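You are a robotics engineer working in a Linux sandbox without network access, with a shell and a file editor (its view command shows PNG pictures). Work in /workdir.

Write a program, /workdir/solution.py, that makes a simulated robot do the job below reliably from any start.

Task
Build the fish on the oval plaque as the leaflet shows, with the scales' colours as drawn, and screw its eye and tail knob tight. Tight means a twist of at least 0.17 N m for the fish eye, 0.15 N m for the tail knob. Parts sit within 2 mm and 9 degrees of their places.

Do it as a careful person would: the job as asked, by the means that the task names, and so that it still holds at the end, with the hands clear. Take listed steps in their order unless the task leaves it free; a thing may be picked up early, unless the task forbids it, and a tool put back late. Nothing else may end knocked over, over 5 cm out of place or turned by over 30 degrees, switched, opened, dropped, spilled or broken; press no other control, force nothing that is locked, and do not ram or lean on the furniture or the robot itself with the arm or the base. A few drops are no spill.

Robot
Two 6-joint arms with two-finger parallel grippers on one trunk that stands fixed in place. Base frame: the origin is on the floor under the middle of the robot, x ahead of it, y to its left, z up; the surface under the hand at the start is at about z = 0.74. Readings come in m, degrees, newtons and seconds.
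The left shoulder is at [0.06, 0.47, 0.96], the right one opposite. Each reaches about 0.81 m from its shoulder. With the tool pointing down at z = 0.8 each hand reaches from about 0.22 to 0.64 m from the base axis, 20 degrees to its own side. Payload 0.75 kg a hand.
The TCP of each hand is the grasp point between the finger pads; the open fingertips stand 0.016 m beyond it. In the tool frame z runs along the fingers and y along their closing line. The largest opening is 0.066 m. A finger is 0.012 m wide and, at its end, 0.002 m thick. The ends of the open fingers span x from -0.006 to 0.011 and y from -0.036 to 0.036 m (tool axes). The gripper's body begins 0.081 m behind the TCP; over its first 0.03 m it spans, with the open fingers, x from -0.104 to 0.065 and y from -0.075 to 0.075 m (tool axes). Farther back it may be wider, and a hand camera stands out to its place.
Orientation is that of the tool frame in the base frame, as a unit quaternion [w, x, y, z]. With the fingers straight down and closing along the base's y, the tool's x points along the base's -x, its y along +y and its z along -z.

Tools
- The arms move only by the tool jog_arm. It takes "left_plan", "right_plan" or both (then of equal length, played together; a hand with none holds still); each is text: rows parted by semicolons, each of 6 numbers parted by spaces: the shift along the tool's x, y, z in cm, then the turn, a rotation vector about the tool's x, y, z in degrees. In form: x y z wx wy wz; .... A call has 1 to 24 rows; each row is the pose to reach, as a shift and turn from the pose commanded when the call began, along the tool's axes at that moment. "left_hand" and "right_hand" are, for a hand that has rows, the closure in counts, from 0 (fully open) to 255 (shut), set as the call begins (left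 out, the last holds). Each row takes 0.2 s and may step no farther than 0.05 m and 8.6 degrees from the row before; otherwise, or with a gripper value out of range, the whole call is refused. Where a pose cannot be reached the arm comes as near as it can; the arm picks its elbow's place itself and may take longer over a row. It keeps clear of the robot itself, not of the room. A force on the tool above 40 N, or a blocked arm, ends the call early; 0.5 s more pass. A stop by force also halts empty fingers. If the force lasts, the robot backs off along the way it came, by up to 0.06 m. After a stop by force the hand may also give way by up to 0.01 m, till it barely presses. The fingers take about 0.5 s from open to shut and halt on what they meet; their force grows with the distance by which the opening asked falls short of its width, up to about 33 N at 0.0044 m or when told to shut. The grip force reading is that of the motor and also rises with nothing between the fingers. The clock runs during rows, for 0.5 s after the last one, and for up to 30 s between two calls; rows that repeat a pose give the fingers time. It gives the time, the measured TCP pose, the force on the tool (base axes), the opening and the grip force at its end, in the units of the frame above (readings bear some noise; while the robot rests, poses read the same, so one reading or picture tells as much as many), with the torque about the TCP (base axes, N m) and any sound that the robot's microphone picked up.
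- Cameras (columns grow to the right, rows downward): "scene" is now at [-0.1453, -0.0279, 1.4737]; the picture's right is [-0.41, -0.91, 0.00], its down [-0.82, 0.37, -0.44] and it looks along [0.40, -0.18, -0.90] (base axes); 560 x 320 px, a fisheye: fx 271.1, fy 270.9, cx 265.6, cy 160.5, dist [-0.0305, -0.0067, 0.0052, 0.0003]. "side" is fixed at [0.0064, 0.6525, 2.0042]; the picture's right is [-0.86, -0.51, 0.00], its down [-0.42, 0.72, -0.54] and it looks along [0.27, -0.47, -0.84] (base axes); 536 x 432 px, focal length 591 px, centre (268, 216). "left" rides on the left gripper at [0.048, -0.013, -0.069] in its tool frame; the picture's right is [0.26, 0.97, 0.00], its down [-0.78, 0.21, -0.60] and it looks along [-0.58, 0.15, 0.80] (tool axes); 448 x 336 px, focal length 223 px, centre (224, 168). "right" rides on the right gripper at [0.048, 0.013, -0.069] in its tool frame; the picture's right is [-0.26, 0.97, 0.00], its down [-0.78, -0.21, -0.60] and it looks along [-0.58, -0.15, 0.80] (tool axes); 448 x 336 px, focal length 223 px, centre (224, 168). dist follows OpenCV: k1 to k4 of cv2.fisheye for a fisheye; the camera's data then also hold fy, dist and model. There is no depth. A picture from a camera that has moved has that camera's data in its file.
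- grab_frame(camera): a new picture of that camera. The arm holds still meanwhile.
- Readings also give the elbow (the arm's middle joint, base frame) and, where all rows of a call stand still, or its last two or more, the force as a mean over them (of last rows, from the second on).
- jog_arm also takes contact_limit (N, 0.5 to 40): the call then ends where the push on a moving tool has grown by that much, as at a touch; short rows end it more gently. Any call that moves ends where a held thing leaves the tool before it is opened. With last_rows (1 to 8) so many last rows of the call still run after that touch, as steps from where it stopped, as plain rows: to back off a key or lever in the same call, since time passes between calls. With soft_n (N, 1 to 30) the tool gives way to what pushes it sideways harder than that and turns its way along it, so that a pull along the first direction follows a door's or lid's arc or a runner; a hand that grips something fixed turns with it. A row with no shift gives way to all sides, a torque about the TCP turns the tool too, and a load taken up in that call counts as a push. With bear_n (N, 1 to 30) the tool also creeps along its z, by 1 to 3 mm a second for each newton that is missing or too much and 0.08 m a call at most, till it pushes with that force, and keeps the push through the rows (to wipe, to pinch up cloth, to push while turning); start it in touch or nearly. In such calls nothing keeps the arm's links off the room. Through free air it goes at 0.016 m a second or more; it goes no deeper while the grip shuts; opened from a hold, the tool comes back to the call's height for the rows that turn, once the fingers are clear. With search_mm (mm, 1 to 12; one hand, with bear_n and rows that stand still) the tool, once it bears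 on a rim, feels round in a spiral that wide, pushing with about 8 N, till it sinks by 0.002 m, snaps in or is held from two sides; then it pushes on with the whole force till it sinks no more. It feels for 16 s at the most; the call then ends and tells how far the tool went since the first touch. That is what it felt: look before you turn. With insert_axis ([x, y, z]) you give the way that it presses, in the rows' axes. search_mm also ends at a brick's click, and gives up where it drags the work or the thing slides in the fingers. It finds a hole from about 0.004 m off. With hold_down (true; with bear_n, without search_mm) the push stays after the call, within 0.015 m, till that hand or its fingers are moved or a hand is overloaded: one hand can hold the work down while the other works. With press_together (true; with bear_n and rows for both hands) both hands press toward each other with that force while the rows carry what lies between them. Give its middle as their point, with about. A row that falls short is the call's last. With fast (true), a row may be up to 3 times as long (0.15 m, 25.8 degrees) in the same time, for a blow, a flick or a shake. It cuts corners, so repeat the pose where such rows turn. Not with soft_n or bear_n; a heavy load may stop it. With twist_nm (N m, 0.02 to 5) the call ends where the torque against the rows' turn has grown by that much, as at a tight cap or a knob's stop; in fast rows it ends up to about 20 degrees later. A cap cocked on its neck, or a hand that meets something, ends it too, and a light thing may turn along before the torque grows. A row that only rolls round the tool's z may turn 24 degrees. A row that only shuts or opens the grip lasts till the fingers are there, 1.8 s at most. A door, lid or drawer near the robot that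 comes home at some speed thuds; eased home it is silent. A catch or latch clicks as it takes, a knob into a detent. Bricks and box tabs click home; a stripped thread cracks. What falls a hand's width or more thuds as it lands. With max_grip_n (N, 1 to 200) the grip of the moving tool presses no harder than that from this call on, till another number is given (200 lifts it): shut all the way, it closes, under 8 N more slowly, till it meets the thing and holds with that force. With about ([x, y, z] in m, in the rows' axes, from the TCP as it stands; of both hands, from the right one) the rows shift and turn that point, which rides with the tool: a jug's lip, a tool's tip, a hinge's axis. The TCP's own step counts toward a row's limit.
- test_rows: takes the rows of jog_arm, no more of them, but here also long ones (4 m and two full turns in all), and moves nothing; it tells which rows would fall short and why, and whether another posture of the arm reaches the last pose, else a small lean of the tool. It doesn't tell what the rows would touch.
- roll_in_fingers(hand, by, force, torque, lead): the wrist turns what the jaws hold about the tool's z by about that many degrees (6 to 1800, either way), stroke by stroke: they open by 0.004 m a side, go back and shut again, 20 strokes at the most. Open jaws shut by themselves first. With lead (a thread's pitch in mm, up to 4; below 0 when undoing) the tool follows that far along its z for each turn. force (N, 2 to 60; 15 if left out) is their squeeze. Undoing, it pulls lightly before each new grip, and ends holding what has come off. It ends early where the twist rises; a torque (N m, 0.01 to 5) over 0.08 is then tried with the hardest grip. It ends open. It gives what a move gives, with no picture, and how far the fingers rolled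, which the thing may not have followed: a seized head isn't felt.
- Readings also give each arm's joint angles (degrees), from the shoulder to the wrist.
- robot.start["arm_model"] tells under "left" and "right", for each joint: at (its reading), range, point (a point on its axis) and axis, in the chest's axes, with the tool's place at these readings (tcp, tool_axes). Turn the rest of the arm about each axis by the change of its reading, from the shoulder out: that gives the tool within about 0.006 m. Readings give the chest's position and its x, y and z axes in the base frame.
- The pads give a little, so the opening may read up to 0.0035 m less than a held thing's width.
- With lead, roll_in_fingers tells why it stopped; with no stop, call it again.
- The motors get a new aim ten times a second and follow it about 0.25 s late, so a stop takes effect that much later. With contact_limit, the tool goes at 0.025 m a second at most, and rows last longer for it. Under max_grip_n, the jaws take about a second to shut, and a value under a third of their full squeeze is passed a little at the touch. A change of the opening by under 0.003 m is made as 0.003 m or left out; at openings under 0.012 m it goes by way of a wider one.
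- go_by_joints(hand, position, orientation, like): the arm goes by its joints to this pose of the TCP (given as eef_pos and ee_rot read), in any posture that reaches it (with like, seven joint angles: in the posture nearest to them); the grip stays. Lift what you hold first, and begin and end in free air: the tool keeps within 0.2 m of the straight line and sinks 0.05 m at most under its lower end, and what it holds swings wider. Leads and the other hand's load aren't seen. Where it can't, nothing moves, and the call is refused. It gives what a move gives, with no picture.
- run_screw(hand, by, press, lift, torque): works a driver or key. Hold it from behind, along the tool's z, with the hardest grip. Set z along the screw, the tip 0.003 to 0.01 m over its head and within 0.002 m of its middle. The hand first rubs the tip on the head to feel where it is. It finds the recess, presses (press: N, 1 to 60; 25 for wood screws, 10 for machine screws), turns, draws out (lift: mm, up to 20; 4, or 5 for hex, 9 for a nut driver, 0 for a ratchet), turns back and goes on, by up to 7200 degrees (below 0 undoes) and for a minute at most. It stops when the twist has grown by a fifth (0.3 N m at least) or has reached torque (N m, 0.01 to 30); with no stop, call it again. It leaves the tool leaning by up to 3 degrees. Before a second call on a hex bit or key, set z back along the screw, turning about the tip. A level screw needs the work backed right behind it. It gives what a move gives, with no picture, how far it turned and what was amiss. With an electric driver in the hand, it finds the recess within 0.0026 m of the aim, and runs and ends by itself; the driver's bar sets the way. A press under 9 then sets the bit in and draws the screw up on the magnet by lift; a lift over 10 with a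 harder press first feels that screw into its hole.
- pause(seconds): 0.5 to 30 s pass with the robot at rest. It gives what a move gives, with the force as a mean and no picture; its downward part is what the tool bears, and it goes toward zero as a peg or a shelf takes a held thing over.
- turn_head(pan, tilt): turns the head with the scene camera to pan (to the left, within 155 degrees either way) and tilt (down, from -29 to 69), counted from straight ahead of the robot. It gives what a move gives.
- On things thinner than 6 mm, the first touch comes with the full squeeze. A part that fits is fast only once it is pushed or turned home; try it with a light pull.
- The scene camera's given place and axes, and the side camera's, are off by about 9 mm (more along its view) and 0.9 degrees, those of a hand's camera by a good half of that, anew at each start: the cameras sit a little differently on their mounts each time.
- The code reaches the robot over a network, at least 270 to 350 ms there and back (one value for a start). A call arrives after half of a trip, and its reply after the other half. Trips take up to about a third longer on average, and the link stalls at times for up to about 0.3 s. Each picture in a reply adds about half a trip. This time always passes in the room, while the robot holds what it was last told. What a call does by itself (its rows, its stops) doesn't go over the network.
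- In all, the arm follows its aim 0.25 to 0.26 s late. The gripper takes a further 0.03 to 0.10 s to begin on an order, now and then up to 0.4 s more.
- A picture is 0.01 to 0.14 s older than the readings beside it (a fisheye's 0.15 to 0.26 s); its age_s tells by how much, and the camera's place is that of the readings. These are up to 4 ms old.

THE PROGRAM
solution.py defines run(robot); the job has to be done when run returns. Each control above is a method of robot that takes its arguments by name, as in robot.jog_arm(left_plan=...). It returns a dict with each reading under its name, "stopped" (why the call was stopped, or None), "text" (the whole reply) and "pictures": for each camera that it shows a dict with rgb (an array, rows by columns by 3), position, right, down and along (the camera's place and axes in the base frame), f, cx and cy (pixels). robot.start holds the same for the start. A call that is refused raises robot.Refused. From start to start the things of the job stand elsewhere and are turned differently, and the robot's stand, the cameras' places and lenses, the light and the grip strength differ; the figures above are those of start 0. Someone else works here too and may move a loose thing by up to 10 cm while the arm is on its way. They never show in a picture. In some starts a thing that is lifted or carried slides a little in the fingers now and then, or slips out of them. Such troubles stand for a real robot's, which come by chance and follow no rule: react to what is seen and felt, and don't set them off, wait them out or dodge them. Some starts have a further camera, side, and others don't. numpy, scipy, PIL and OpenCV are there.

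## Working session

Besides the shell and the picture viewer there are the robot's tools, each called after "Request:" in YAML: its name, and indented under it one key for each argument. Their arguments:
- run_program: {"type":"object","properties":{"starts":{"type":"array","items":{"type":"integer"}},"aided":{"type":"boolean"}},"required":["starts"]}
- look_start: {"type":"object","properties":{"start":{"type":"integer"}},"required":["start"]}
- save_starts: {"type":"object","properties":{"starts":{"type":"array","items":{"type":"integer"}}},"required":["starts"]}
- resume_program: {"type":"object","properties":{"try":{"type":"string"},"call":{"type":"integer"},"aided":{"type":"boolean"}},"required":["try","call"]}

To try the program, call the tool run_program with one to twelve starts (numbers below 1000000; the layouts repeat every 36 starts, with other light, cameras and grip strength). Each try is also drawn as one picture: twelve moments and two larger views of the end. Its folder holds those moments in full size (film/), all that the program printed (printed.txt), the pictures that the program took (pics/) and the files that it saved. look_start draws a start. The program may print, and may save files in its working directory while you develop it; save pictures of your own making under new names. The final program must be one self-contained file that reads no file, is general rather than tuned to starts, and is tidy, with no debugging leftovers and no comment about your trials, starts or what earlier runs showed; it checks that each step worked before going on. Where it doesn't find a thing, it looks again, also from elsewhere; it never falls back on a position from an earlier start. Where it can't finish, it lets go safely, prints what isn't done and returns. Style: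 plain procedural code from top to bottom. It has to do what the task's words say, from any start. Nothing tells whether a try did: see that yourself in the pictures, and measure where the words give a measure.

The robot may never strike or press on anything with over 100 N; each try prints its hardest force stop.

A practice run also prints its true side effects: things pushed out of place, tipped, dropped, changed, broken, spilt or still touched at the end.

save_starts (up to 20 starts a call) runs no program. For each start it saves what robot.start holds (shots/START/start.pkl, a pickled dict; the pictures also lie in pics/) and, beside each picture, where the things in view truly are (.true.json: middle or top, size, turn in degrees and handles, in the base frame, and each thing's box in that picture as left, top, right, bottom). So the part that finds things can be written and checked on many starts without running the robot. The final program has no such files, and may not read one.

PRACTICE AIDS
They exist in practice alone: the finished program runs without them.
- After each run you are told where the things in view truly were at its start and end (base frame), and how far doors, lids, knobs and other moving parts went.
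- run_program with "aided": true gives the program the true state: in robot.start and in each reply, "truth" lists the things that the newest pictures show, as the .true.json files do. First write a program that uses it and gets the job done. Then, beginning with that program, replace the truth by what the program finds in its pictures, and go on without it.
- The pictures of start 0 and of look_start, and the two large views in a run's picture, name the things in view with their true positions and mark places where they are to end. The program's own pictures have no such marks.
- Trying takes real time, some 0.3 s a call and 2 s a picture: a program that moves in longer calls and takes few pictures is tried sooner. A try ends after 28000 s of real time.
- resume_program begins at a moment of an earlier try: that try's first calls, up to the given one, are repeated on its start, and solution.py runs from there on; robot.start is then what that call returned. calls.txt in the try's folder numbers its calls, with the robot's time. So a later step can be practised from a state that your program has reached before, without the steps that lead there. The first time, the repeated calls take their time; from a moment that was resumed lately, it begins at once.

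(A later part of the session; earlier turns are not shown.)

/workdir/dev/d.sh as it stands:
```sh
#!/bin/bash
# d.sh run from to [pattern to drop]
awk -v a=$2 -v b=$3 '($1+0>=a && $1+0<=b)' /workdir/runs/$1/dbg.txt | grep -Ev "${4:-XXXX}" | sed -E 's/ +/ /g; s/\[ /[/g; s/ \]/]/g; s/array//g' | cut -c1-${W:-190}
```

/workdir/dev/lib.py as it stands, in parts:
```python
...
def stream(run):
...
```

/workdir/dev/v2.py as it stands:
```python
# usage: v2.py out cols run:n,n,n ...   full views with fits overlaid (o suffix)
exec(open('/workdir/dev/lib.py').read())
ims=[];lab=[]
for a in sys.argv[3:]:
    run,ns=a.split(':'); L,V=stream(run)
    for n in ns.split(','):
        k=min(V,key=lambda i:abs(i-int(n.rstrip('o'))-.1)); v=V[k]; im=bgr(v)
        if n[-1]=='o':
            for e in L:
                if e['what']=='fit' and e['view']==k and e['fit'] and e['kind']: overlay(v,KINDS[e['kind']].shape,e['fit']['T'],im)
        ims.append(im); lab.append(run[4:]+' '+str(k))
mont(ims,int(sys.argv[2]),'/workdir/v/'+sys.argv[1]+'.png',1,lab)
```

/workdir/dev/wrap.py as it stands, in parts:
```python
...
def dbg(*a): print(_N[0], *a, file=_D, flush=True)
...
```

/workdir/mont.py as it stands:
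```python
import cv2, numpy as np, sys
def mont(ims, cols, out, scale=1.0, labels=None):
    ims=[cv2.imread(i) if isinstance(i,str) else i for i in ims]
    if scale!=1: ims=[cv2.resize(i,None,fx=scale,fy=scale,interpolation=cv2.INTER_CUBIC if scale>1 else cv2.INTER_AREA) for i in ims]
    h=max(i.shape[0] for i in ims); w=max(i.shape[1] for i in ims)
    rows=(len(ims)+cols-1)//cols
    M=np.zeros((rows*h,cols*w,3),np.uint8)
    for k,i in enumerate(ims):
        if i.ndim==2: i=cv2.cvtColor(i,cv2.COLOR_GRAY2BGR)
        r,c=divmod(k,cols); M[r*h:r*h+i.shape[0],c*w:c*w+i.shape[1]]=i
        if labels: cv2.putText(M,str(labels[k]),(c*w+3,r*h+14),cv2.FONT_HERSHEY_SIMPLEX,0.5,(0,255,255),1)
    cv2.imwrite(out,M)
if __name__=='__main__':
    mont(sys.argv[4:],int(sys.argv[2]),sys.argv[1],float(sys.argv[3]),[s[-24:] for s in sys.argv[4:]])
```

Request:
run_program:
  starts: [2,3,9,14,20,27]
  aided: true

```text
start 2: the program ran to its end; ended at 1657 s after 1035 calls; force stops 0; side effects: none; picture: runs/020_start2/film.png
truly, at the start (base frame, m): oval plaque middle [0.417, -0.209, 0.764], turned -87.0 degrees; fish tail middle [0.465, -0.477, 0.748], turned 70.0 degrees; fish fin middle [0.242, -0.636, 0.749], turned -98.0 degrees; fish fin middle [0.506, -0.638, 0.749], turned -149.0 degrees; teal fish scale middle [0.233, -0.035, 0.75], turned -119.0 degrees; red fish scale middle [0.427, 0.313, 0.75], turned -108.0 degrees; red fish scale middle [0.212, 0.185, 0.751], turned -114.0 degrees; white fish scale middle [0.481, 0.081, 0.75], turned 87.0 degrees; teal fish scale middle [0.599, 0.233, 0.75], turned 38.0 degrees; white fish scale middle [0.344, 0.034, 0.751], turned -73.0 degrees; teal fish scale middle [0.417, 0.045, 0.75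], turned 74.0 degrees; red fish scale middle [0.218, 0.11, 0.751], turned -67.0 degrees; red fish scale middle [0.283, 0.232, 0.75], turned -72.0 degrees; teal fish scale middle [0.553, 0.132, 0.75], turned -103.0 degrees; red fish scale middle [0.551, 0.034, 0.75], turned 157.0 degrees; white fish scale middle [0.291, 0.343, 0.75], turned 166.0 degrees
truly, at the end (base frame, m): oval plaque middle [0.409, -0.213, 0.764], turned -83.0 degrees; fish tail middle [0.398, -0.117, 0.764], turned -84.0 degrees; fish fin middle [0.332, -0.19, 0.765], turned 147.0 degrees; fish fin middle [0.48, -0.173, 0.765], turned 46.0 degrees; teal fish scale middle [0.411, -0.227, 0.766], turned -82.0 degrees; red fish scale middle [0.433, -0.248, 0.766], turned -84.0 degrees; red fish scale middle [0.456, -0.268, 0.766], turned -84.0 degrees; white fish scale middle [0.416, -0.273, 0.766], turned -83.0 degrees; teal fish scale middle [0.473, -0.243, 0.766], turned -84.0 degrees; white fish scale middle [0.451, -0.223, 0.766], turned -83.0 degrees; teal fish scale middle [0.406, -0.181, 0.766], turned -84.0 degrees; red fish scale middle [0.394, -0.252, 0.766], turned -84.0 degrees; red fish scale middle [0.388, -0.207, 0.766], turned -84.0 degrees; teal fish scale middle [0.354, -0.257, 0.766], turned -84.0 degrees; red fish scale middle [0.376, -0.277, 0.766], turned -83.0 degrees; white fish scale middle [0.371, -0.232, 0.766], turned -83.0 degrees
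Not done: tail knob, eye
real 2320 s, cpu 150 s

start 3: the program ran to its end; ended at 1614 s after 863 calls; force stops 0; side effects: none; picture: runs/020_start3/film.png
truly, at the start (base frame, m): oval plaque middle [0.425, -0.148, 0.764], turned -90.0 degrees; fish tail middle [0.662, -0.469, 0.748], turned -159.0 degrees; fish fin middle [0.525, -0.61, 0.749], turned -92.0 degrees; fish fin middle [0.404, -0.65, 0.749], turned -24.0 degrees; teal fish scale middle [0.333, 0.41, 0.75], turned 25.0 degrees; red fish scale middle [0.349, 0.131, 0.75], turned 3.0 degrees; red fish scale middle [0.615, 0.106, 0.75], turned -40.0 degrees; white fish scale middle [0.637, 0.207, 0.75], turned 92.0 degrees; teal fish scale middle [0.568, 0.298, 0.75], turned 138.0 degrees; white fish scale middle [0.521, 0.401, 0.75], turned 1.0 degrees; teal fish scale middle [0.44, 0.248, 0.75], turned -119.0 degrees; red fish scale middle [0.307, 0.21, 0.75], turned 44.0 degrees; red fish scale middle [0.422, 0.132, 0.75], turned 87.0 degrees; teal fish scale middle [0.489, 0.073, 0.75], turned 179.0 degrees; red fish scale middle [0.349, 0.339, 0.75], turned -155.0 degrees; white fish scale middle [0.522, 0.145, 0.75], turned 170.0 degrees
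truly, at the end (base frame, m): oval plaque middle [0.421, -0.152, 0.764], turned -91.0 degrees; fish tail middle [0.423, -0.056, 0.764], turned -91.0 degrees; fish fin middle [0.496, -0.122, 0.765], turned 39.0 degrees; fish fin middle [0.347, -0.119, 0.765], turned 139.0 degrees; teal fish scale middle [0.421, -0.166, 0.766], turned -91.0 degrees; red fish scale middle [0.402, -0.143, 0.766], turned -91.0 degrees; red fish scale middle [0.38, -0.211, 0.766], turned -91.0 degrees; white fish scale middle [0.42, -0.212, 0.766], turned -90.0 degrees; teal fish scale middle [0.481, -0.19, 0.766], turned -91.0 degrees; white fish scale middle [0.381, -0.165, 0.766], turned -91.0 degrees; teal fish scale middle [0.422, -0.12, 0.766], turned -89.0 degrees; red fish scale middle [0.401, -0.189, 0.766], turned -91.0 degrees; red fish scale middle [0.44, -0.189, 0.766], turned -91.0 degrees; teal fish scale middle [0.361, -0.188, 0.766], turned -91.0 degrees; red fish scale middle [0.46, -0.213, 0.766], turned -91.0 degrees; white fish scale middle [0.461, -0.167, 0.766], turned -90.0 degrees
real 2436 s, cpu 159 s

start 9: the program ran to its end; ended at 1049 s after 677 calls; force stops 0; side effects: none; picture: runs/020_start9/film.png
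truly, at the start (base frame, m): oval plaque middle [0.345, -0.306, 0.764], turned -92.0 degrees; fish tail middle [0.549, -0.597, 0.748], turned 129.0 degrees; fish fin middle [0.606, -0.772, 0.749], turned -97.0 degrees; fish fin middle [0.257, -0.733, 0.749], turned -47.0 degrees; teal fish scale middle [0.325, 0.036, 0.75], turned -174.0 degrees; red fish scale middle [0.38, 0.118, 0.751], turned -91.0 degrees; red fish scale middle [0.414, 0.209, 0.75], turned 89.0 degrees; white fish scale middle [0.555, -0.252, 0.75], turned 142.0 degrees; teal fish scale middle [0.392, -0.064, 0.75], turned -74.0 degrees; white fish scale middle [0.24, 0.079, 0.75], turned -97.0 degrees; teal fish scale middle [0.554, -0.05, 0.75], turned 22.0 degrees; red fish scale middle [0.542, 0.067, 0.75], turned -109.0 degrees; red fish scale middle [0.275, 0.186, 0.75], turned 42.0 degrees; teal fish scale middle [0.401, 0.041, 0.75], turned 112.0 degrees; red fish scale middle [0.312, -0.029, 0.751], turned -76.0 degrees; white fish scale middle [0.612, 0.145, 0.75], turned 109.0 degrees
truly, at the end (base frame, m): oval plaque middle [0.345, -0.306, 0.764], turned -92.0 degrees; fish tail middle [0.349, -0.21, 0.764], turned -92.0 degrees; fish fin middle [0.421, -0.277, 0.765], turned 38.0 degrees; fish fin middle [0.272, -0.272, 0.765], turned 138.0 degrees; teal fish scale middle [0.404, -0.345, 0.766], turned -93.0 degrees; red fish scale middle [0.326, -0.297, 0.766], turned -92.0 degrees; red fish scale middle [0.324, -0.343, 0.766], turned -92.0 degrees; white fish scale middle [0.385, -0.322, 0.766], turned -91.0 degrees; teal fish scale middle [0.346, -0.275, 0.766], turned -92.0 degrees; white fish scale middle [0.305, -0.319, 0.766], turned -92.0 degrees; teal fish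 scale middle [0.476, -0.05, 0.749], turned 162.0 degrees; red fish scale middle [0.542, 0.067, 0.75], turned -109.0 degrees; red fish scale middle [0.364, -0.344, 0.766], turned -92.0 degrees; teal fish scale middle [0.345, -0.32, 0.766], turned -91.0 degrees; red fish scale middle [0.312, -0.029, 0.751], turned -76.0 degrees; white fish scale middle [0.612, 0.145, 0.75], turned 109.0 degrees
Not done: teal scale, red scale, white scale, red scale, head, tail knob, eye
real 1397 s, cpu 115 s

start 14: the program ran to its end; ended at 712 s after 453 calls; force stops 0; side effects: none; picture: runs/020_start14/film.png
truly, at the start (base frame, m): oval plaque middle [0.333, -0.124, 0.764], turned -90.0 degrees; fish tail middle [0.455, -0.385, 0.748], turned 93.0 degrees; fish fin middle [0.509, -0.502, 0.749], turned -141.0 degrees; fish fin middle [0.316, -0.48, 0.749], turned -120.0 degrees; teal fish scale middle [0.58, 0.224, 0.75], turned 12.0 degrees; red fish scale middle [0.252, 0.363, 0.75], turned -19.0 degrees; red fish scale middle [0.389, 0.167, 0.75], turned -100.0 degrees; white fish scale middle [0.518, 0.042, 0.75], turned 72.0 degrees; teal fish scale middle [0.557, 0.361, 0.75], turned 153.0 degrees; white fish scale middle [0.322, 0.157, 0.751], turned -109.0 degrees; teal fish scale middle [0.439, 0.364, 0.75], turned 105.0 degrees; red fish scale middle [0.253, 0.196, 0.751], turned -86.0 degrees; red fish scale middle [0.328, 0.373, 0.75], turned -123.0 degrees; teal fish scale middle [0.521, -0.051, 0.75], turned -20.0 degrees; red fish scale middle [0.228, 0.284, 0.75], turned -101.0 degrees; white fish scale middle [0.226, 0.101, 0.75], turned 8.0 degrees
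truly, at the end (base frame, m): oval plaque middle [0.333, -0.124, 0.764], turned -90.0 degrees; fish tail middle [0.333, -0.028, 0.764], turned -90.0 degrees; fish fin middle [0.408, -0.093, 0.765], turned 40.0 degrees; fish fin middle [0.258, -0.092, 0.765], turned 140.0 degrees; teal fish scale middle [0.58, 0.224, 0.75], turned 12.0 degrees; red fish scale middle [0.252, 0.363, 0.75], turned -19.0 degrees; red fish scale middle [0.353, -0.115, 0.766], turned -90.0 degrees; white fish scale middle [0.373, -0.138, 0.766], turned -91.0 degrees; teal fish scale middle [0.557, 0.361, 0.75], turned 153.0 degrees; white fish scale middle [0.302, 0.081, 0.751], turned -75.0 degrees; teal fish scale middle [0.332, -0.138, 0.766], turned -90.0 degrees; red fish scale middle [0.253, 0.196, 0.751], turned -86.0 degrees; red fish scale middle [0.328, 0.373, 0.75], turned -123.0 degrees; teal fish scale middle [0.333, -0.092, 0.766], turned -89.0 degrees; red fish scale middle [0.228, 0.284, 0.75], turned -101.0 degrees; white fish scale middle [0.226, 0.101, 0.75], turned 8.0 degrees
Not done: white scale, teal scale, red scale, red scale, teal scale, red scale, white scale, red scale, head, tail knob, eye
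real 962 s, cpu 73 s

start 20: the program ran to its end; ended at 1483 s after 931 calls; force stops 0; side effects: none; picture: runs/020_start20/film.png
truly, at the start (base frame, m): oval plaque middle [0.421, -0.119, 0.764], turned -88.0 degrees; fish tail middle [0.549, -0.488, 0.748], turned 2.0 degrees; fish fin middle [0.391, -0.479, 0.749], turned 128.0 degrees; fish fin middle [0.413, -0.612, 0.749], turned 46.0 degrees; teal fish scale middle [0.579, 0.413, 0.75], turned 35.0 degrees; red fish scale middle [0.297, 0.379, 0.75], turned -34.0 degrees; red fish scale middle [0.279, 0.225, 0.751], turned -141.0 degrees; white fish scale middle [0.501, 0.309, 0.75], turned 178.0 degrees; teal fish scale middle [0.493, 0.387, 0.75], turned -61.0 degrees; white fish scale middle [0.648, 0.166, 0.75], turned -152.0 degrees; teal fish scale middle [0.592, 0.012, 0.75], turned -176.0 degrees; red fish scale middle [0.442, 0.12, 0.75], turned 29.0 degrees; red fish scale middle [0.55, 0.213, 0.75], turned -111.0 degrees; teal fish scale middle [0.535, 0.136, 0.751], turned -139.0 degrees; red fish scale middle [0.407, 0.327, 0.75], turned -167.0 degrees; white fish scale middle [0.376, 0.191, 0.75], turned -58.0 degrees
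truly, at the end (base frame, m): oval plaque middle [0.421, -0.119, 0.764], turned -88.0 degrees; fish tail middle [0.417, -0.023, 0.764], turned -87.0 degrees; fish fin middle [0.494, -0.084, 0.765], turned 42.0 degrees; fish fin middle [0.345, -0.091, 0.765], turned 143.0 degrees; teal fish scale middle [0.422, -0.133, 0.766], turned -88.0 degrees; red fish scale middle [0.464, -0.177, 0.766], turned -87.0 degrees; red fish scale middle [0.461, -0.131, 0.766], turned -88.0 degrees; white fish scale middle [0.382, -0.135, 0.766], turned -88.0 degrees; teal fish scale middle [0.42, -0.087, 0.766], turned -88.0 degrees; white fish scale middle [0.424, -0.179, 0.766], turned -88.0 degrees; teal fish scale middle [0.363, -0.158, 0.766], turned -88.0 degrees; red fish scale middle [0.401, -0.111, 0.766], turned -88.0 degrees; red fish scale middle [0.403, -0.157, 0.766], turned -88.0 degrees; teal fish scale middle [0.483, -0.153, 0.766], turned -86.0 degrees; red fish scale middle [0.443, -0.155, 0.766], turned -88.0 degrees; white fish scale middle [0.337, 0.25, 0.749], turned 123.0 degrees
Not done: red scale, head, tail knob, eye
real 1961 s, cpu 151 s

start 27: the program ran to its end; ended at 586 s after 371 calls; force stops 0; side effects: none; picture: runs/020_start27/film.png
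truly, at the start (base frame, m): oval plaque middle [0.375, -0.198, 0.764], turned -90.0 degrees; fish tail middle [0.492, -0.482, 0.748], turned 157.0 degrees; fish fin middle [0.263, -0.679, 0.749], turned 132.0 degrees; fish fin middle [0.637, -0.544, 0.749], turned 176.0 degrees; teal fish scale middle [0.54, 0.245, 0.75], turned -1.0 degrees; red fish scale middle [0.417, 0.322, 0.75], turned -107.0 degrees; red fish scale middle [0.28, 0.189, 0.75], turned 151.0 degrees; white fish scale middle [0.382, 0.182, 0.75], turned 11.0 degrees; teal fish scale middle [0.517, 0.046, 0.75], turned -80.0 degrees; white fish scale middle [0.318, 0.067, 0.751], turned -109.0 degrees; teal fish scale middle [0.337, 0.37, 0.75], turned 91.0 degrees; red fish scale middle [0.25, 0.101, 0.751], turned -64.0 degrees; red fish scale middle [0.397, 0.023, 0.75], turned 143.0 degrees; teal fish scale middle [0.47, 0.171, 0.75], turned 18.0 degrees; red fish scale middle [0.345, 0.267, 0.75], turned -158.0 degrees; white fish scale middle [0.271, 0.28, 0.75], turned 155.0 degrees
truly, at the end (base frame, m): oval plaque middle [0.375, -0.198, 0.764], turned -90.0 degrees; fish tail middle [0.492, -0.482, 0.748], turned 157.0 degrees; fish fin middle [0.578, -0.39, 0.749], turned -45.0 degrees; fish fin middle [0.489, -0.167, 0.765], turned 39.0 degrees; teal fish scale middle [0.54, 0.245, 0.75], turned -1.0 degrees; red fish scale middle [0.417, 0.322, 0.75], turned -107.0 degrees; red fish scale middle [0.28, 0.189, 0.75], turned 151.0 degrees; white fish scale middle [0.382, 0.182, 0.75], turned 11.0 degrees; teal fish scale middle [0.517, 0.046, 0.75], turned -80.0 degrees; white fish scale middle [0.318, 0.067, 0.751], turned -109.0 degrees; teal fish scale middle [0.337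, 0.37, 0.75], turned 91.0 degrees; red fish scale middle [0.25, 0.101, 0.751], turned -64.0 degrees; red fish scale middle [0.397, 0.023, 0.75], turned 143.0 degrees; teal fish scale middle [0.47, 0.171, 0.75], turned 18.0 degrees; red fish scale middle [0.345, 0.267, 0.75], turned -158.0 degrees; white fish scale middle [0.271, 0.28, 0.75], turned 155.0 degrees
Not done: fin, tail, teal scale, red scale, red scale, white scale, teal scale, white scale, teal scale, red scale, red scale, teal scale, red scale, white scale, red scale, head, tail knob, eye
real 895 s, cpu 77 s
```

```bash
cd /workdir; cat > dev/sum.py <<'EOF'
import sys,re,glob
from collections import Counter
for run in sorted(sum([glob.glob('/workdir/runs/%s*'%a if '_' not in a else '/workdir/runs/'+a) for a in sys.argv[1:]],[])):
    D=open(run+'/dbg.txt').read().split('\n'); ev=[]
    for l in D:
        m=re.match(r'(\d+) (NOT SEEN|MOVED|BAD GRIP|DROPPED \w+ ?\w*|LOST|FOUND AGAIN|SEARCH|NOT SEATED|LINE UP FAILED|REFUSED|SLID|FOUND \d+ .*|TWISTS.*|[A-Z]{4,}!.*)',l)
        if m: ev.append(m.group(1)+' '+re.sub(' +',' ',m.group(2)))
        m=re.match(r'(\d+) STOPPED (.*)',l)
        if m and 'torque grew' not in l: ev.append(m.group(1)+' STOP:'+m.group(2).split('): ')[-1][:28])
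    n=lambda k:sum(bool(re.match(r'\d+ '+k,l)) for l in D)
    print(run.split('/')[-1],'moves',n('====='),'dabs',n('dab '),'stuck',n('stuck'),'|','; '.join(ev))
EOF
python3 dev/sum.py 020
```

```text
020_start14 moves 20 dabs 10 stuck 1 | 44 FOUND 20 ['tail knob']
020_start2 moves 28 dabs 27 stuck 7 | 44 FOUND 17 ['fin', 'fin', 'tail knob']; 62 SLID; 69 SEARCH; 72 REFUSED; 73 REFUSED; 74 REFUSED; 100 SEARCH; 226 SLID; 243 SLID; 287 SLID; 411 NOT SEEN; 416 FOUND AGAIN; 437 SLID; 521 SLID; 657 SLID; 690 SEARCH; 693 REFUSED; 694 REFUSED; 695 REFUSED; 721 SEARCH; 829 TWISTS [ 0.05 0.04 0.03 -0.01 0.03 -0.01 -0.07 -0.06 -0.16 -0.13 -0.08 -0.06]; 848 TWISTS [ 0.09 0.07 0.13 0.06 -0.01 0.04 -0.05 -0.14 -0.17 -0.07 -0.09 -0.06]; 869 TWISTS [ 0.1 0.1 0.15 0.1 0.02 0.06 0.03 -0.06 -0.07 -0.08 -0.13 -0.14]; 888 TWISTS [ 0.14 0.17 0.17 0.17 0.03 0.14 0.13 0.07 -0.18 0.03 0.05 0.05]; 889 STOP:the held thing left the tool; 908 LOST; 908 SEARCH; 914 REFUSED; 940 SEARCH; 941 REFUSED; 942 REFUSED; 943 REFUSED; 969 SEARCH; 989 REFUSED; 990 REFUSED; 991 REFUSED; 998 SEARCH; 1017 SEARCH; 1022 REFUSED
020_start20 moves 30 dabs 28 stuck 12 | 44 FOUND 20 ['white scale', 'white scale', 'white scale']; 137 SLID; 190 NOT SEEN; 193 FOUND AGAIN; 271 DROPPED white scale; 279 LOST; 306 SLID; 374 SLID; 399 SLID; 457 NOT SEEN; 465 LOST; 492 SLID; 627 SLID; 689 SEARCH; 705 REFUSED; 706 REFUSED; 707 REFUSED; 720 SEARCH; 721 REFUSED; 722 REFUSED; 723 REFUSED; 749 SEARCH; 754 REFUSED; 780 SEARCH; 798 REFUSED; 811 SEARCH; 825 REFUSED; 826 REFUSED; 827 REFUSED; 840 SEARCH; 841 REFUSED; 842 REFUSED; 843 REFUSED; 869 SEARCH; 874 REFUSED; 900 SEARCH; 918 REFUSED
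020_start27 moves 8 dabs 29 stuck 28 | 44 FOUND 18 ['fin', 'fin', 'teal scale', 'white scale', 'teal scale', 'white scale', 'teal scale', 'teal scale', 'white scale', 'head']; 60 LINE UP FAILED; 65 LINE UP FAILED; 70 LINE UP FAILED; 91 LINE UP FAILED; 96 LINE UP FAILED; 101 LINE UP FAILED; 120 STOP:the held thing left the tool; 121 DROPPED fin; 125 FOUND AGAIN; 146 SEARCH; 149 REFUSED; 150 REFUSED; 151 REFUSED; 177 SEARCH; 197 REFUSED; 198 REFUSED; 199 REFUSED; 206 SEARCH; 230 REFUSED; 237 SEARCH; 242 REFUSED; 257 MOVED; 262 NOT SEEN; 265 FOUND AGAIN
020_start3 moves 32 dabs 25 stuck 4 | 44 FOUND 20 ['white scale', 'white scale', 'white scale']; 243 NOT SEEN; 251 LOST; 409 SLID; 452 SLID; 665 SLID; 781 TWISTS [0.21 0.34]; 859 TWISTS [0.1 0.4]
020_start9 moves 18 dabs 36 stuck 23 | 44 FOUND 18 ['red scale', 'red scale', 'red scale', 'red scale', 'red scale', 'red scale']; 71 SLID; 135 STOP:the held thing left the tool; 136 DROPPED fin; 140 FOUND AGAIN; 285 MOVED; 296 SLID; 457 STOP:the held thing left the tool; 458 LINE UP FAILED; 458 DROPPED teal scale; 465 LOST; 465 SEARCH; 467 REFUSED; 468 REFUSED; 469 REFUSED; 495 SEARCH; 500 REFUSED; 526 SEARCH; 544 REFUSED; 557 SEARCH; 571 REFUSED; 572 REFUSED; 573 REFUSED; 586 SEARCH; 587 REFUSED; 588 REFUSED; 589 REFUSED; 615 SEARCH; 620 REFUSED; 646 SEARCH; 664 REFUSED
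```

View /workdir/runs/020_start3/film.png

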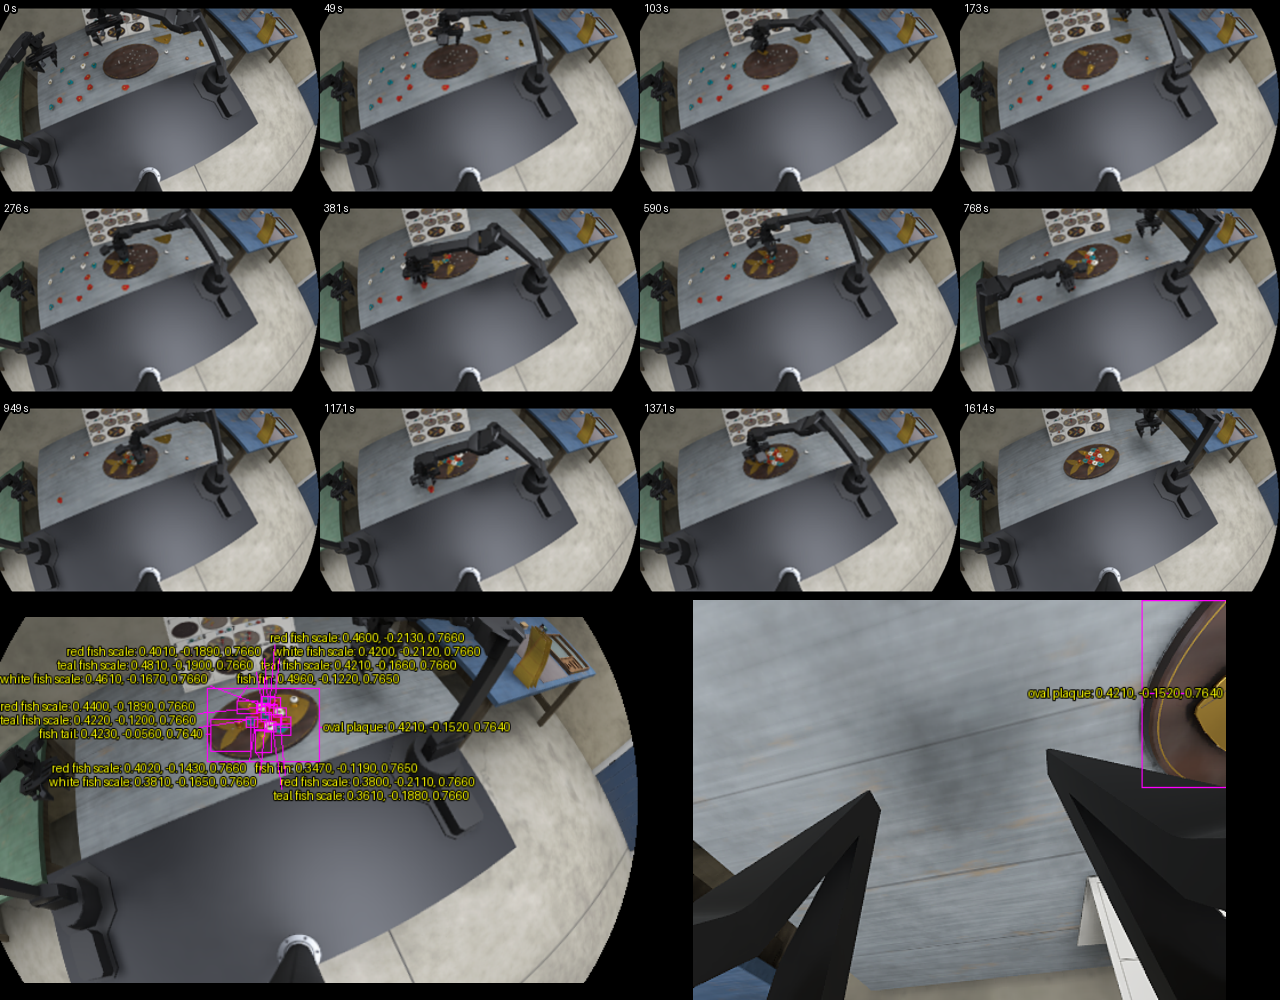

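```bash
cd /workdir && dev/d.sh 020_start14 200 460 | grep ===== | tail -8;  dev/d.sh 020_start27 28 43 ; dev/d.sh 020_start27 50 72 | cut -c1-120 | head -30; grep -m1 REFUSED runs/020_start27/dbg.txt | cut -c1-300; python3 dev/v2.py a 3 020_start27:22,34,42o,60o,64o,12 020_start20:274,276 020_start9:463
```

```text
319 ===== white scale [0.32 0.16] left 7.0 pitch 0 [0.29 0.08] t 536.9
336 ===== white scale [0.29 0.08] right 2.0 pitch 8 False t 566.5
353 ===== white scale [0.3 0.08] right 2.2 pitch 8 False t 590.0
369 ===== white scale [0.3 0.08] right 0.1 pitch 8 False t 607.0
385 ===== white scale [0.3 0.08] right 3.0 pitch 12 False t 625.1
402 ===== white scale [0.3 0.08] right 0.9 pitch 16 False t 646.9
419 ===== white scale [0.3 0.08] right 1.5 pitch 8 False t 669.4
435 ===== white scale [0.3 0.08] right 3.5 pitch 8 False t 687.3
34 fit find_board 17 [] 0.57 strain 2.7 x [-14.07 6.48 6.24 -6.87 -2.22 6.09]
34 fit track_plaque 17 plaque 0.10 strain 0.9 x [5.56 -4.39 -2.86 1.32 0.24 -1.81]
36 fit track_plaque 36 plaque 0.86 strain 3.0 x [-3.58 25.76 -0.7 0.71 -3.13 1.69]
38 fit track_plaque 38 plaque 0.78 strain 0.6 x [1.04 0.7 0.01 0.27 -0.05 -0.11]
40 fit track_plaque 40 plaque 0.83 strain 2.4 x [0.6 -1.96 -0.45 0.11 -0.41 -0.1]
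42 fit track_plaque 42 plaque 0.81 strain 6.3 x [-0.74 -0.29 -0.62 -0.87 -0.37 -0.01]
51 fit track_part 51 fin 0.79 strain 1.7 x [-0.33 -0.07 0.15 0.53 -0.22 0.05]
51 sighted [-4.72 1.42 4.56 0.08 -0.07 0.77] tool off [-0.11 -0.78 -1.31 0.31 0.43 0.14]
53 fit track_part 53 fin 0.78 strain 0.4 x [-0.08 -0.02 -0.05 0.29 0.05 0.]
53 sighted [-4.72 1.32 4.52 0.2 -0.05 0.66] tool off [-0.7 1.08 -1.7 0.16 -0.25 0.08]
55 fit track_part 55 fin 0.77 strain 0.0 x [0.08 0.01 0.26 0.06 0.05 -0.03]
55 sighted [-4.62 1.31 4.71 0.23 -0.02 0.62] tool off [-0.36 -0.09 -0.48 0.18 -0.22 0.06]
56 grip 0.015
60 fit measure_load 60 fin 0.78 strain 0.6 x [-0.05 -0.31 0.14 -0.71 0.15 -0.15]
60 fit measure_load 60 fin 0.80 strain 0.6 x [0.12 -0.43 0.29 -2.04 1.59 -0.46]
60 fit track_plaque 60 plaque 0.05 strain 0.1 x [0.37 -0.61 0.12 -0.11 -0.06 -0.01]
60 LINE UP FAILED
63 fit find_board 63 [] 0.17 strain 0.3 x [-4.38 4.78 3.46 -0.19 1.69 -5.51]
63 fit track_plaque 63 plaque 0.69 strain 0.3 x [-0.93 -1.56 0.45 -0.05 -0.04 -0.06]
65 fit measure_load 65 fin 0.79 strain 0.8 x [-0.17 -0.29 0.23 -0.7 0.62 -0.13]
65 fit measure_load 65 fin 0.80 strain 1.1 x [0.23 -0.4 0.49 -2.36 0.94 -0.47]
65 fit track_plaque 65 plaque 0.38 strain 2.1 x [3.33 -1.14 0.03 -0.37 -0.38 0.13]
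65 LINE UP FAILED
68 fit find_board 68 [] 0.18 strain 0.4 x [-3.94 5.62 3.31 0.67 1.85 -4.27]
68 fit track_plaque 68 plaque 0.70 strain 0.3 x [0.14 -0.53 -0.49 -0.16 -0.15 0.11]
70 fit measure_load 70 fin 0.79 strain 0.6 x [0.05 -0.29 0.32 -0.45 -0.34 -0.17]
70 fit measure_load 70 fin 0.80 strain 0.8 x [0.27 -0.33 0.52 -2.16 1.26 -0.26]
70 fit track_plaque 70 plaque 0.29 strain 1.9 x [2.67 -0.93 -0.1 0.01 -0.39 0.33]
70 LINE UP FAILED
149 REFUSED go_by_joints it found no way there; nothing moved {'hand': 'right', 'position': [0.3, -0.01999999999999999, 1.02], 'orientation': [-0.18628606030868652, -0.2124630086165597, 0.9583586996803406, -0.04129862529521662], 'like': [57.41136840727024, 55.537168885960774, 0.0, 11.227270543039655
```

View /workdir/v/a.png

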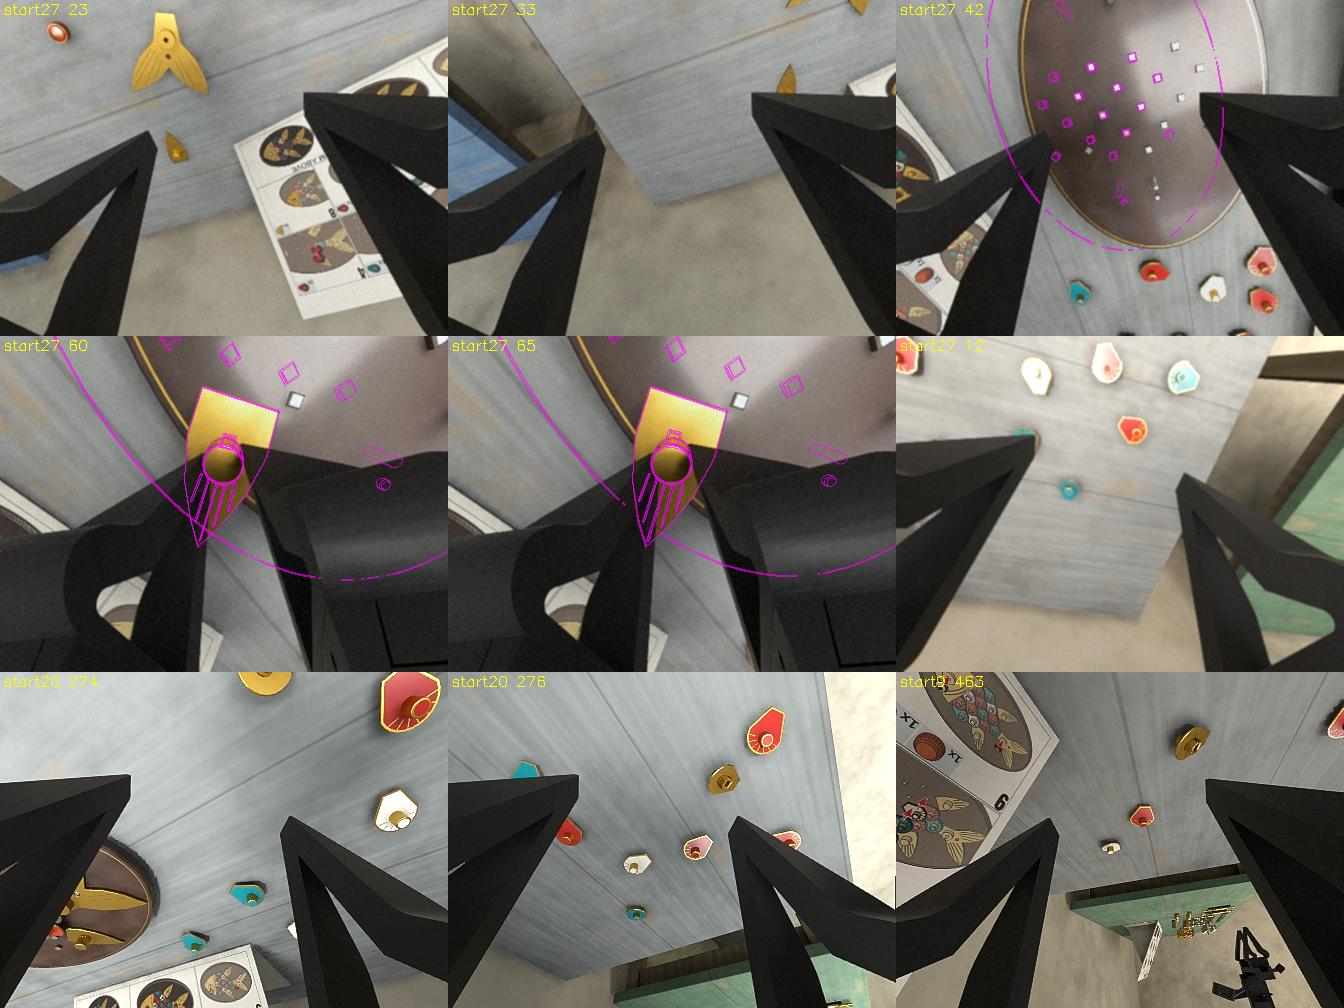

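```bash
cd /workdir && cat > dev/dr.py <<'EOF'
exec(open('/workdir/dev/lib.py').read())
for a in sys.argv[1:]:
    run,n=a.split(':'); n=int(n); L,V=stream(run); C=[e for e in L if e['what']=='call' and n-6<=e['n']<=n+8]
    print(a)
    for e in C:
        r=e['r']; h='left' if 'left_plan' in e['k'] or e['k'].get('hand')=='left' else 'right'
        t=[(t['name'][:9],t['centre'],t['tilt'],t['foot_top_z']) for t in r.get('truth') or [] if t['tilt']>3]
        if 'time' in r and e['n']<=n+1: print(' ',e['n'],e['name'],len(e['k'].get(h+'_plan','').split(';')),r['time'],r[h+'_eef_pos'],r[h+'_width'],(r['stopped'] or '')[:20],r.get('heard'),t)
    print(t)
EOF
python3 dev/dr.py 020_start20:271 020_start9:457 020_start9:135 020_start27:120 014_start5:137 012_start9:151; dev/d.sh 020_start20 262 272
```

```text
020_start20:271
  266 jog_arm 5 466.8 [0.3742, 0.1968, 0.7843] 0.036  None []
  268 jog_arm 3 468.7 [0.3752, 0.1968, 0.7707] 0.036  None []
  270 jog_arm 3 470.9 [0.3758, 0.1965, 0.77] 0.0112  None []
  271 jog_arm 7 473.1 [0.3758, 0.1969, 0.8361] 0.0  None [('white fis', [0.375, 0.193, 0.783], 5, [0.77, 0.795])]
  272 jog_arm 3 474.8 [0.3768, 0.1969, 0.8372] 0.024  None [('white fis', [0.337, 0.25, 0.749], 146, [0.728, 0.77])]
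[('white fis', [0.337, 0.25, 0.749], 146, [0.728, 0.77])]
020_start9:457
  451 jog_arm 5 765.4 [0.5371, -0.0525, 0.7855] 0.0356  None []
  453 jog_arm 3 767.4 [0.5377, -0.0517, 0.7691] 0.0356  None []
  455 jog_arm 3 769.7 [0.538, -0.0513, 0.7693] 0.0113  None []
  456 jog_arm 7 771.9 [0.5382, -0.0509, 0.837] 0.0116  None []
  457 jog_arm 19 773.2 [0.538, -0.0513, 0.8432] 0.0 stopped in row 2 (ri None [('teal fish', [0.475, -0.052, 0.749], 147, [0.725, 0.773])]
  458 go_by_joints 1 774.4 [0.5379, -0.0511, 0.8432] 0.0  None [('teal fish', [0.476, -0.05, 0.749], 146, [0.728, 0.77])]
[('teal fish', [0.476, -0.05, 0.749], 146, [0.728, 0.77])]
020_start9:135
  130 jog_arm 5 226.1 [0.2416, -0.7318, 0.7795] 0.0389  None []
  132 jog_arm 3 228.5 [0.2417, -0.7319, 0.7645] 0.0389  None []
  134 jog_arm 3 230.8 [0.2418, -0.7313, 0.764] 0.0146  None []
  135 jog_arm 7 233.4 [0.2428, -0.7307, 0.8165] 0.0 stopped in row 6 (ri None []
  136 go_by_joints 1 234.5 [0.2428, -0.7306, 0.8165] 0.0  None []
[]
020_start27:120
  115 jog_arm 5 200.2 [0.3329, -0.5645, 0.7804] 0.0387  None []
  117 jog_arm 3 202.3 [0.3334, -0.5642, 0.7649] 0.0387  None []
  119 jog_arm 3 204.5 [0.3331, -0.5637, 0.7641] 0.015  None []
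  120 jog_arm 7 207.0 [0.3322, -0.5654, 0.8058] 0.0 stopped in row 6 (ri None []
  121 go_by_joints 1 208.0 [0.3322, -0.5654, 0.8058] 0.0  None []
[]
014_start5:137
  131 jog_arm 3 229.2 [0.4493, 0.0832, 0.7802] 0.036  None []
  133 jog_arm 3 231.3 [0.4505, 0.0819, 0.769] 0.036  None []
  135 jog_arm 2 233.4 [0.451, 0.0819, 0.768] 0.0209  None []
  136 jog_arm 9 236.1 [0.4534, 0.0828, 0.9289] 0.0117  None []
  137 jog_arm 2 237.8 [0.4537, 0.082, 0.9324] 0.0656  thud []
[('teal fish', [0.45, 0.084, 0.752], 8, [0.738, 0.765])]
012_start9:151
  145 jog_arm 4 260.9 [0.3828, -0.0504, 0.7846] 0.0359  None [('fish fin', [0.432, -0.275, 0.768], 12, [0.753, 0.784])]
  147 jog_arm 3 263.1 [0.3822, -0.0525, 0.7679] 0.0359  None [('fish fin', [0.432, -0.275, 0.768], 12, [0.753, 0.784]), ('teal fish', [0.392, -0.063, 0.751], 4, [0.739, 0.764])]
  149 jog_arm 2 265.5 [0.382, -0.0532, 0.7669] 0.0265  None [('fish fin', [0.432, -0.275, 0.768], 12, [0.753, 0.784]), ('teal fish', [0.393, -0.063, 0.753], 16, [0.735, 0.771])]
  150 jog_arm 9 268.2 [0.3755, -0.0524, 0.9383] 0.0262  None [('fish fin', [0.432, -0.275, 0.768], 12, [0.753, 0.784]), ('teal fish', [0.388, -0.062, 0.924], 17, [0.905, 0.942])]
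  151 jog_arm 2 269.7 [0.3749, -0.0508, 0.9426] 0.0659  thud [('fish fin', [0.432, -0.275, 0.768], 12, [0.753, 0.784])]
[('fish fin', [0.432, -0.275, 0.768], 12, [0.753, 0.784])]
265 fit track_part 265 scale 0.90 strain 0.5 x [0.68 2.59 -0.59 -0.21 -0.06 1.31]
265 sighted [0.57 2.9 -0.49 -0.1 -0.03 1.21] tool off [4.43 0.47 -41.38 0.07 -0.39 1.45]
267 fit track_part 267 scale 0.87 strain 2.5 x [-0.1 0.28 0.27 -0.64 0.18 0.18]
267 sighted [0.87 3.91 -0.19 -0.43 0.03 1.13] tool off [1.68 0.86 -14.29 -0.04 -0.58 0.36]
269 fit track_part 269 scale 0.83 strain 0.5 x [0.49 0.05 -0.15 -0.13 -0.26 0.18]
269 sighted [0.94 4.01 -0.38 -0.51 -0.1 1.23] tool off [0.9 0.11 -0.75 -0.13 -0.15 0.27]
270 grip 0.0112
271 DROPPED white scale
```

```bash
cd /workdir && dev/d.sh 020_start14 336 368 fit; dev/d.sh 020_start2 735 890 'fit |STOPPED|sighted'
```

```text
336 ===== white scale [0.29 0.08] right 2.0 pitch 8 False t 566.5
340 sighted [-2.7 7.61 0.77 -0.01 -0.16 0.2] tool off [0.12 7.83 -43.54 0.05 -0.63 -0.04]
342 sighted [-2.71 7.63 0.83 -0.07 -0.16 0.53] tool off [-1.56 -0.36 -20.66 0.45 -0.44 0.19]
344 sighted [-2.45 7.59 1.34 -0.23 -0.08 0.75] tool off [-0.74 -0.86 -4.49 0.86 -0.58 0.25]
346 sighted [-2.41 7.61 1.6 -0.31 -0.07 1.04] tool off [0.15 -0.22 -3.88 0.54 -0.49 0.05]
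348 sighted [-2.25 7.62 1.61 -0.37 0.02 1.04] tool off [0.37 -0.12 -3.54 0.63 -0.32 -0.]
350 sighted [-2.09 7.81 1.69 -0.48 0.05 0.96] tool off [0.32 0.03 -3.14 0.23 -0.53 -0.04]
352 sighted [-1.8 7.69 1.94 -0.56 0.14 1.31] tool off [0.24 -0.01 -2.6 0.42 -0.41 0.26]
353 ===== white scale [0.3 0.08] right 2.2 pitch 8 False t 590.0
356 sighted [-0.17 0.07 -0.59 0.17 -0.11 -0.95] tool off [-2.59 0.46 -44.67 -0.29 -0.55 -0.86]
358 sighted [-0.53 -0.48 -0.88 0.28 -0.1 -0.59] tool off [-2.01 -1.46 -22.46 0.66 -0.67 0.31]
360 sighted [-0.8 -0.71 -1.41 0.39 -0.12 -0.76] tool off [-0.34 -2.02 -6.62 0.66 -0.88 -0.19]
362 sighted [-0.85 -0.85 -1.66 0.44 -0.16 -0.71] tool off [0.08 -0.79 -5.89 0.51 -0.53 -0.11]
364 sighted [-0.96 -0.79 -1.73 0.45 -0.19 -0.67] tool off [0.13 -0.74 -5.77 0.49 -0.55 -0.07]
366 sighted [-0.79 -0.85 -1.48 0.46 -0.18 -0.84] tool off [0.14 -0.63 -5.14 0.43 -0.53 -0.24]
368 sighted [-0.9 -0.61 -1.41 0.43 -0.21 -0.66] tool off [0.27 -0.59 -4.76 0.47 -0.56 -0.05]
740 ===== tail knob [0.33 -0.6] right -1.4 pitch 0 False t 1216.9
747 grip 0.0196
753 aim [-0.04 -0.29 21.84 0.02 -0.4 1.38] held [-2.57 -0.24 19.01]
755 aim [-1.14 -0.56 13.74 0.13 -0.3 0.17] held [-2.3 -0.22 18.58]
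756 dab [0. 0.] 0 [-0.72 -0.37 5.05 0.33 0.16 0.26] [1.0, 0.6, 5.0]
759 CATCH [-0.3 0.16 3.5 0.61 -0.48 80.06] [-3.1, -1.9, 3.6]
764 HEIGHT 3.2 True [0.94 -0.45 2.75 0.12 -0.04 0.04] 0.0202
771 HEIGHT 2.5 True [1.01 -0.13 0.31 0.05 0.04 0.07] 0.0194
777 HEIGHT 2.1 True [-1.74 -0.02 2.63 -0.14 0. -0.05] 0.0198
783 HEIGHT 1.7 True [1.54 -0.11 0.47 -0.09 -0.14 0.25] 0.0202
790 HEIGHT 0.9 True [-1.23 -0.27 1. -0.1 0.35 -0.] 0.0198
797 HEIGHT 0.8 True [1.08 -0.28 -0.22 0.22 0. 0.] 0.0194
806 HEIGHT 0.1 True [-1.54 -0.06 0.54 -0.19 0.3 -0.05] 0.0198
811 HEIGHT 0.1 True [0.63 -0.3 -0.89 -0.07 0.11 -0.4] 0.0198
817 HEIGHT -0.1 True [0.49 -0.06 -0.52 -0.01 0.17 -0.04] 0.0209
829 TWISTS [0.05 0.04 0.03 -0.01 0.03 -0.01 -0.07 -0.06 -0.16 -0.13 -0.08 -0.06]
836 HEIGHT -0.4 True [-0.03 -0.2 0.25 -0.05 0.15 -0.12] 0.0209
848 TWISTS [0.09 0.07 0.13 0.06 -0.01 0.04 -0.05 -0.14 -0.17 -0.07 -0.09 -0.06]
857 HEIGHT -0.3 True [1.11 -0.3 -0.84 -0.2 -0.11 -0.04] 0.0209
869 TWISTS [0.1 0.1 0.15 0.1 0.02 0.06 0.03 -0.06 -0.07 -0.08 -0.13 -0.14]
876 HEIGHT 0.2 True [-0.4 -0.31 1.07 -0.05 0.08 0.11] 0.0207
888 TWISTS [0.14 0.17 0.17 0.17 0.03 0.14 0.13 0.07 -0.18 0.03 0.05 0.05]
```

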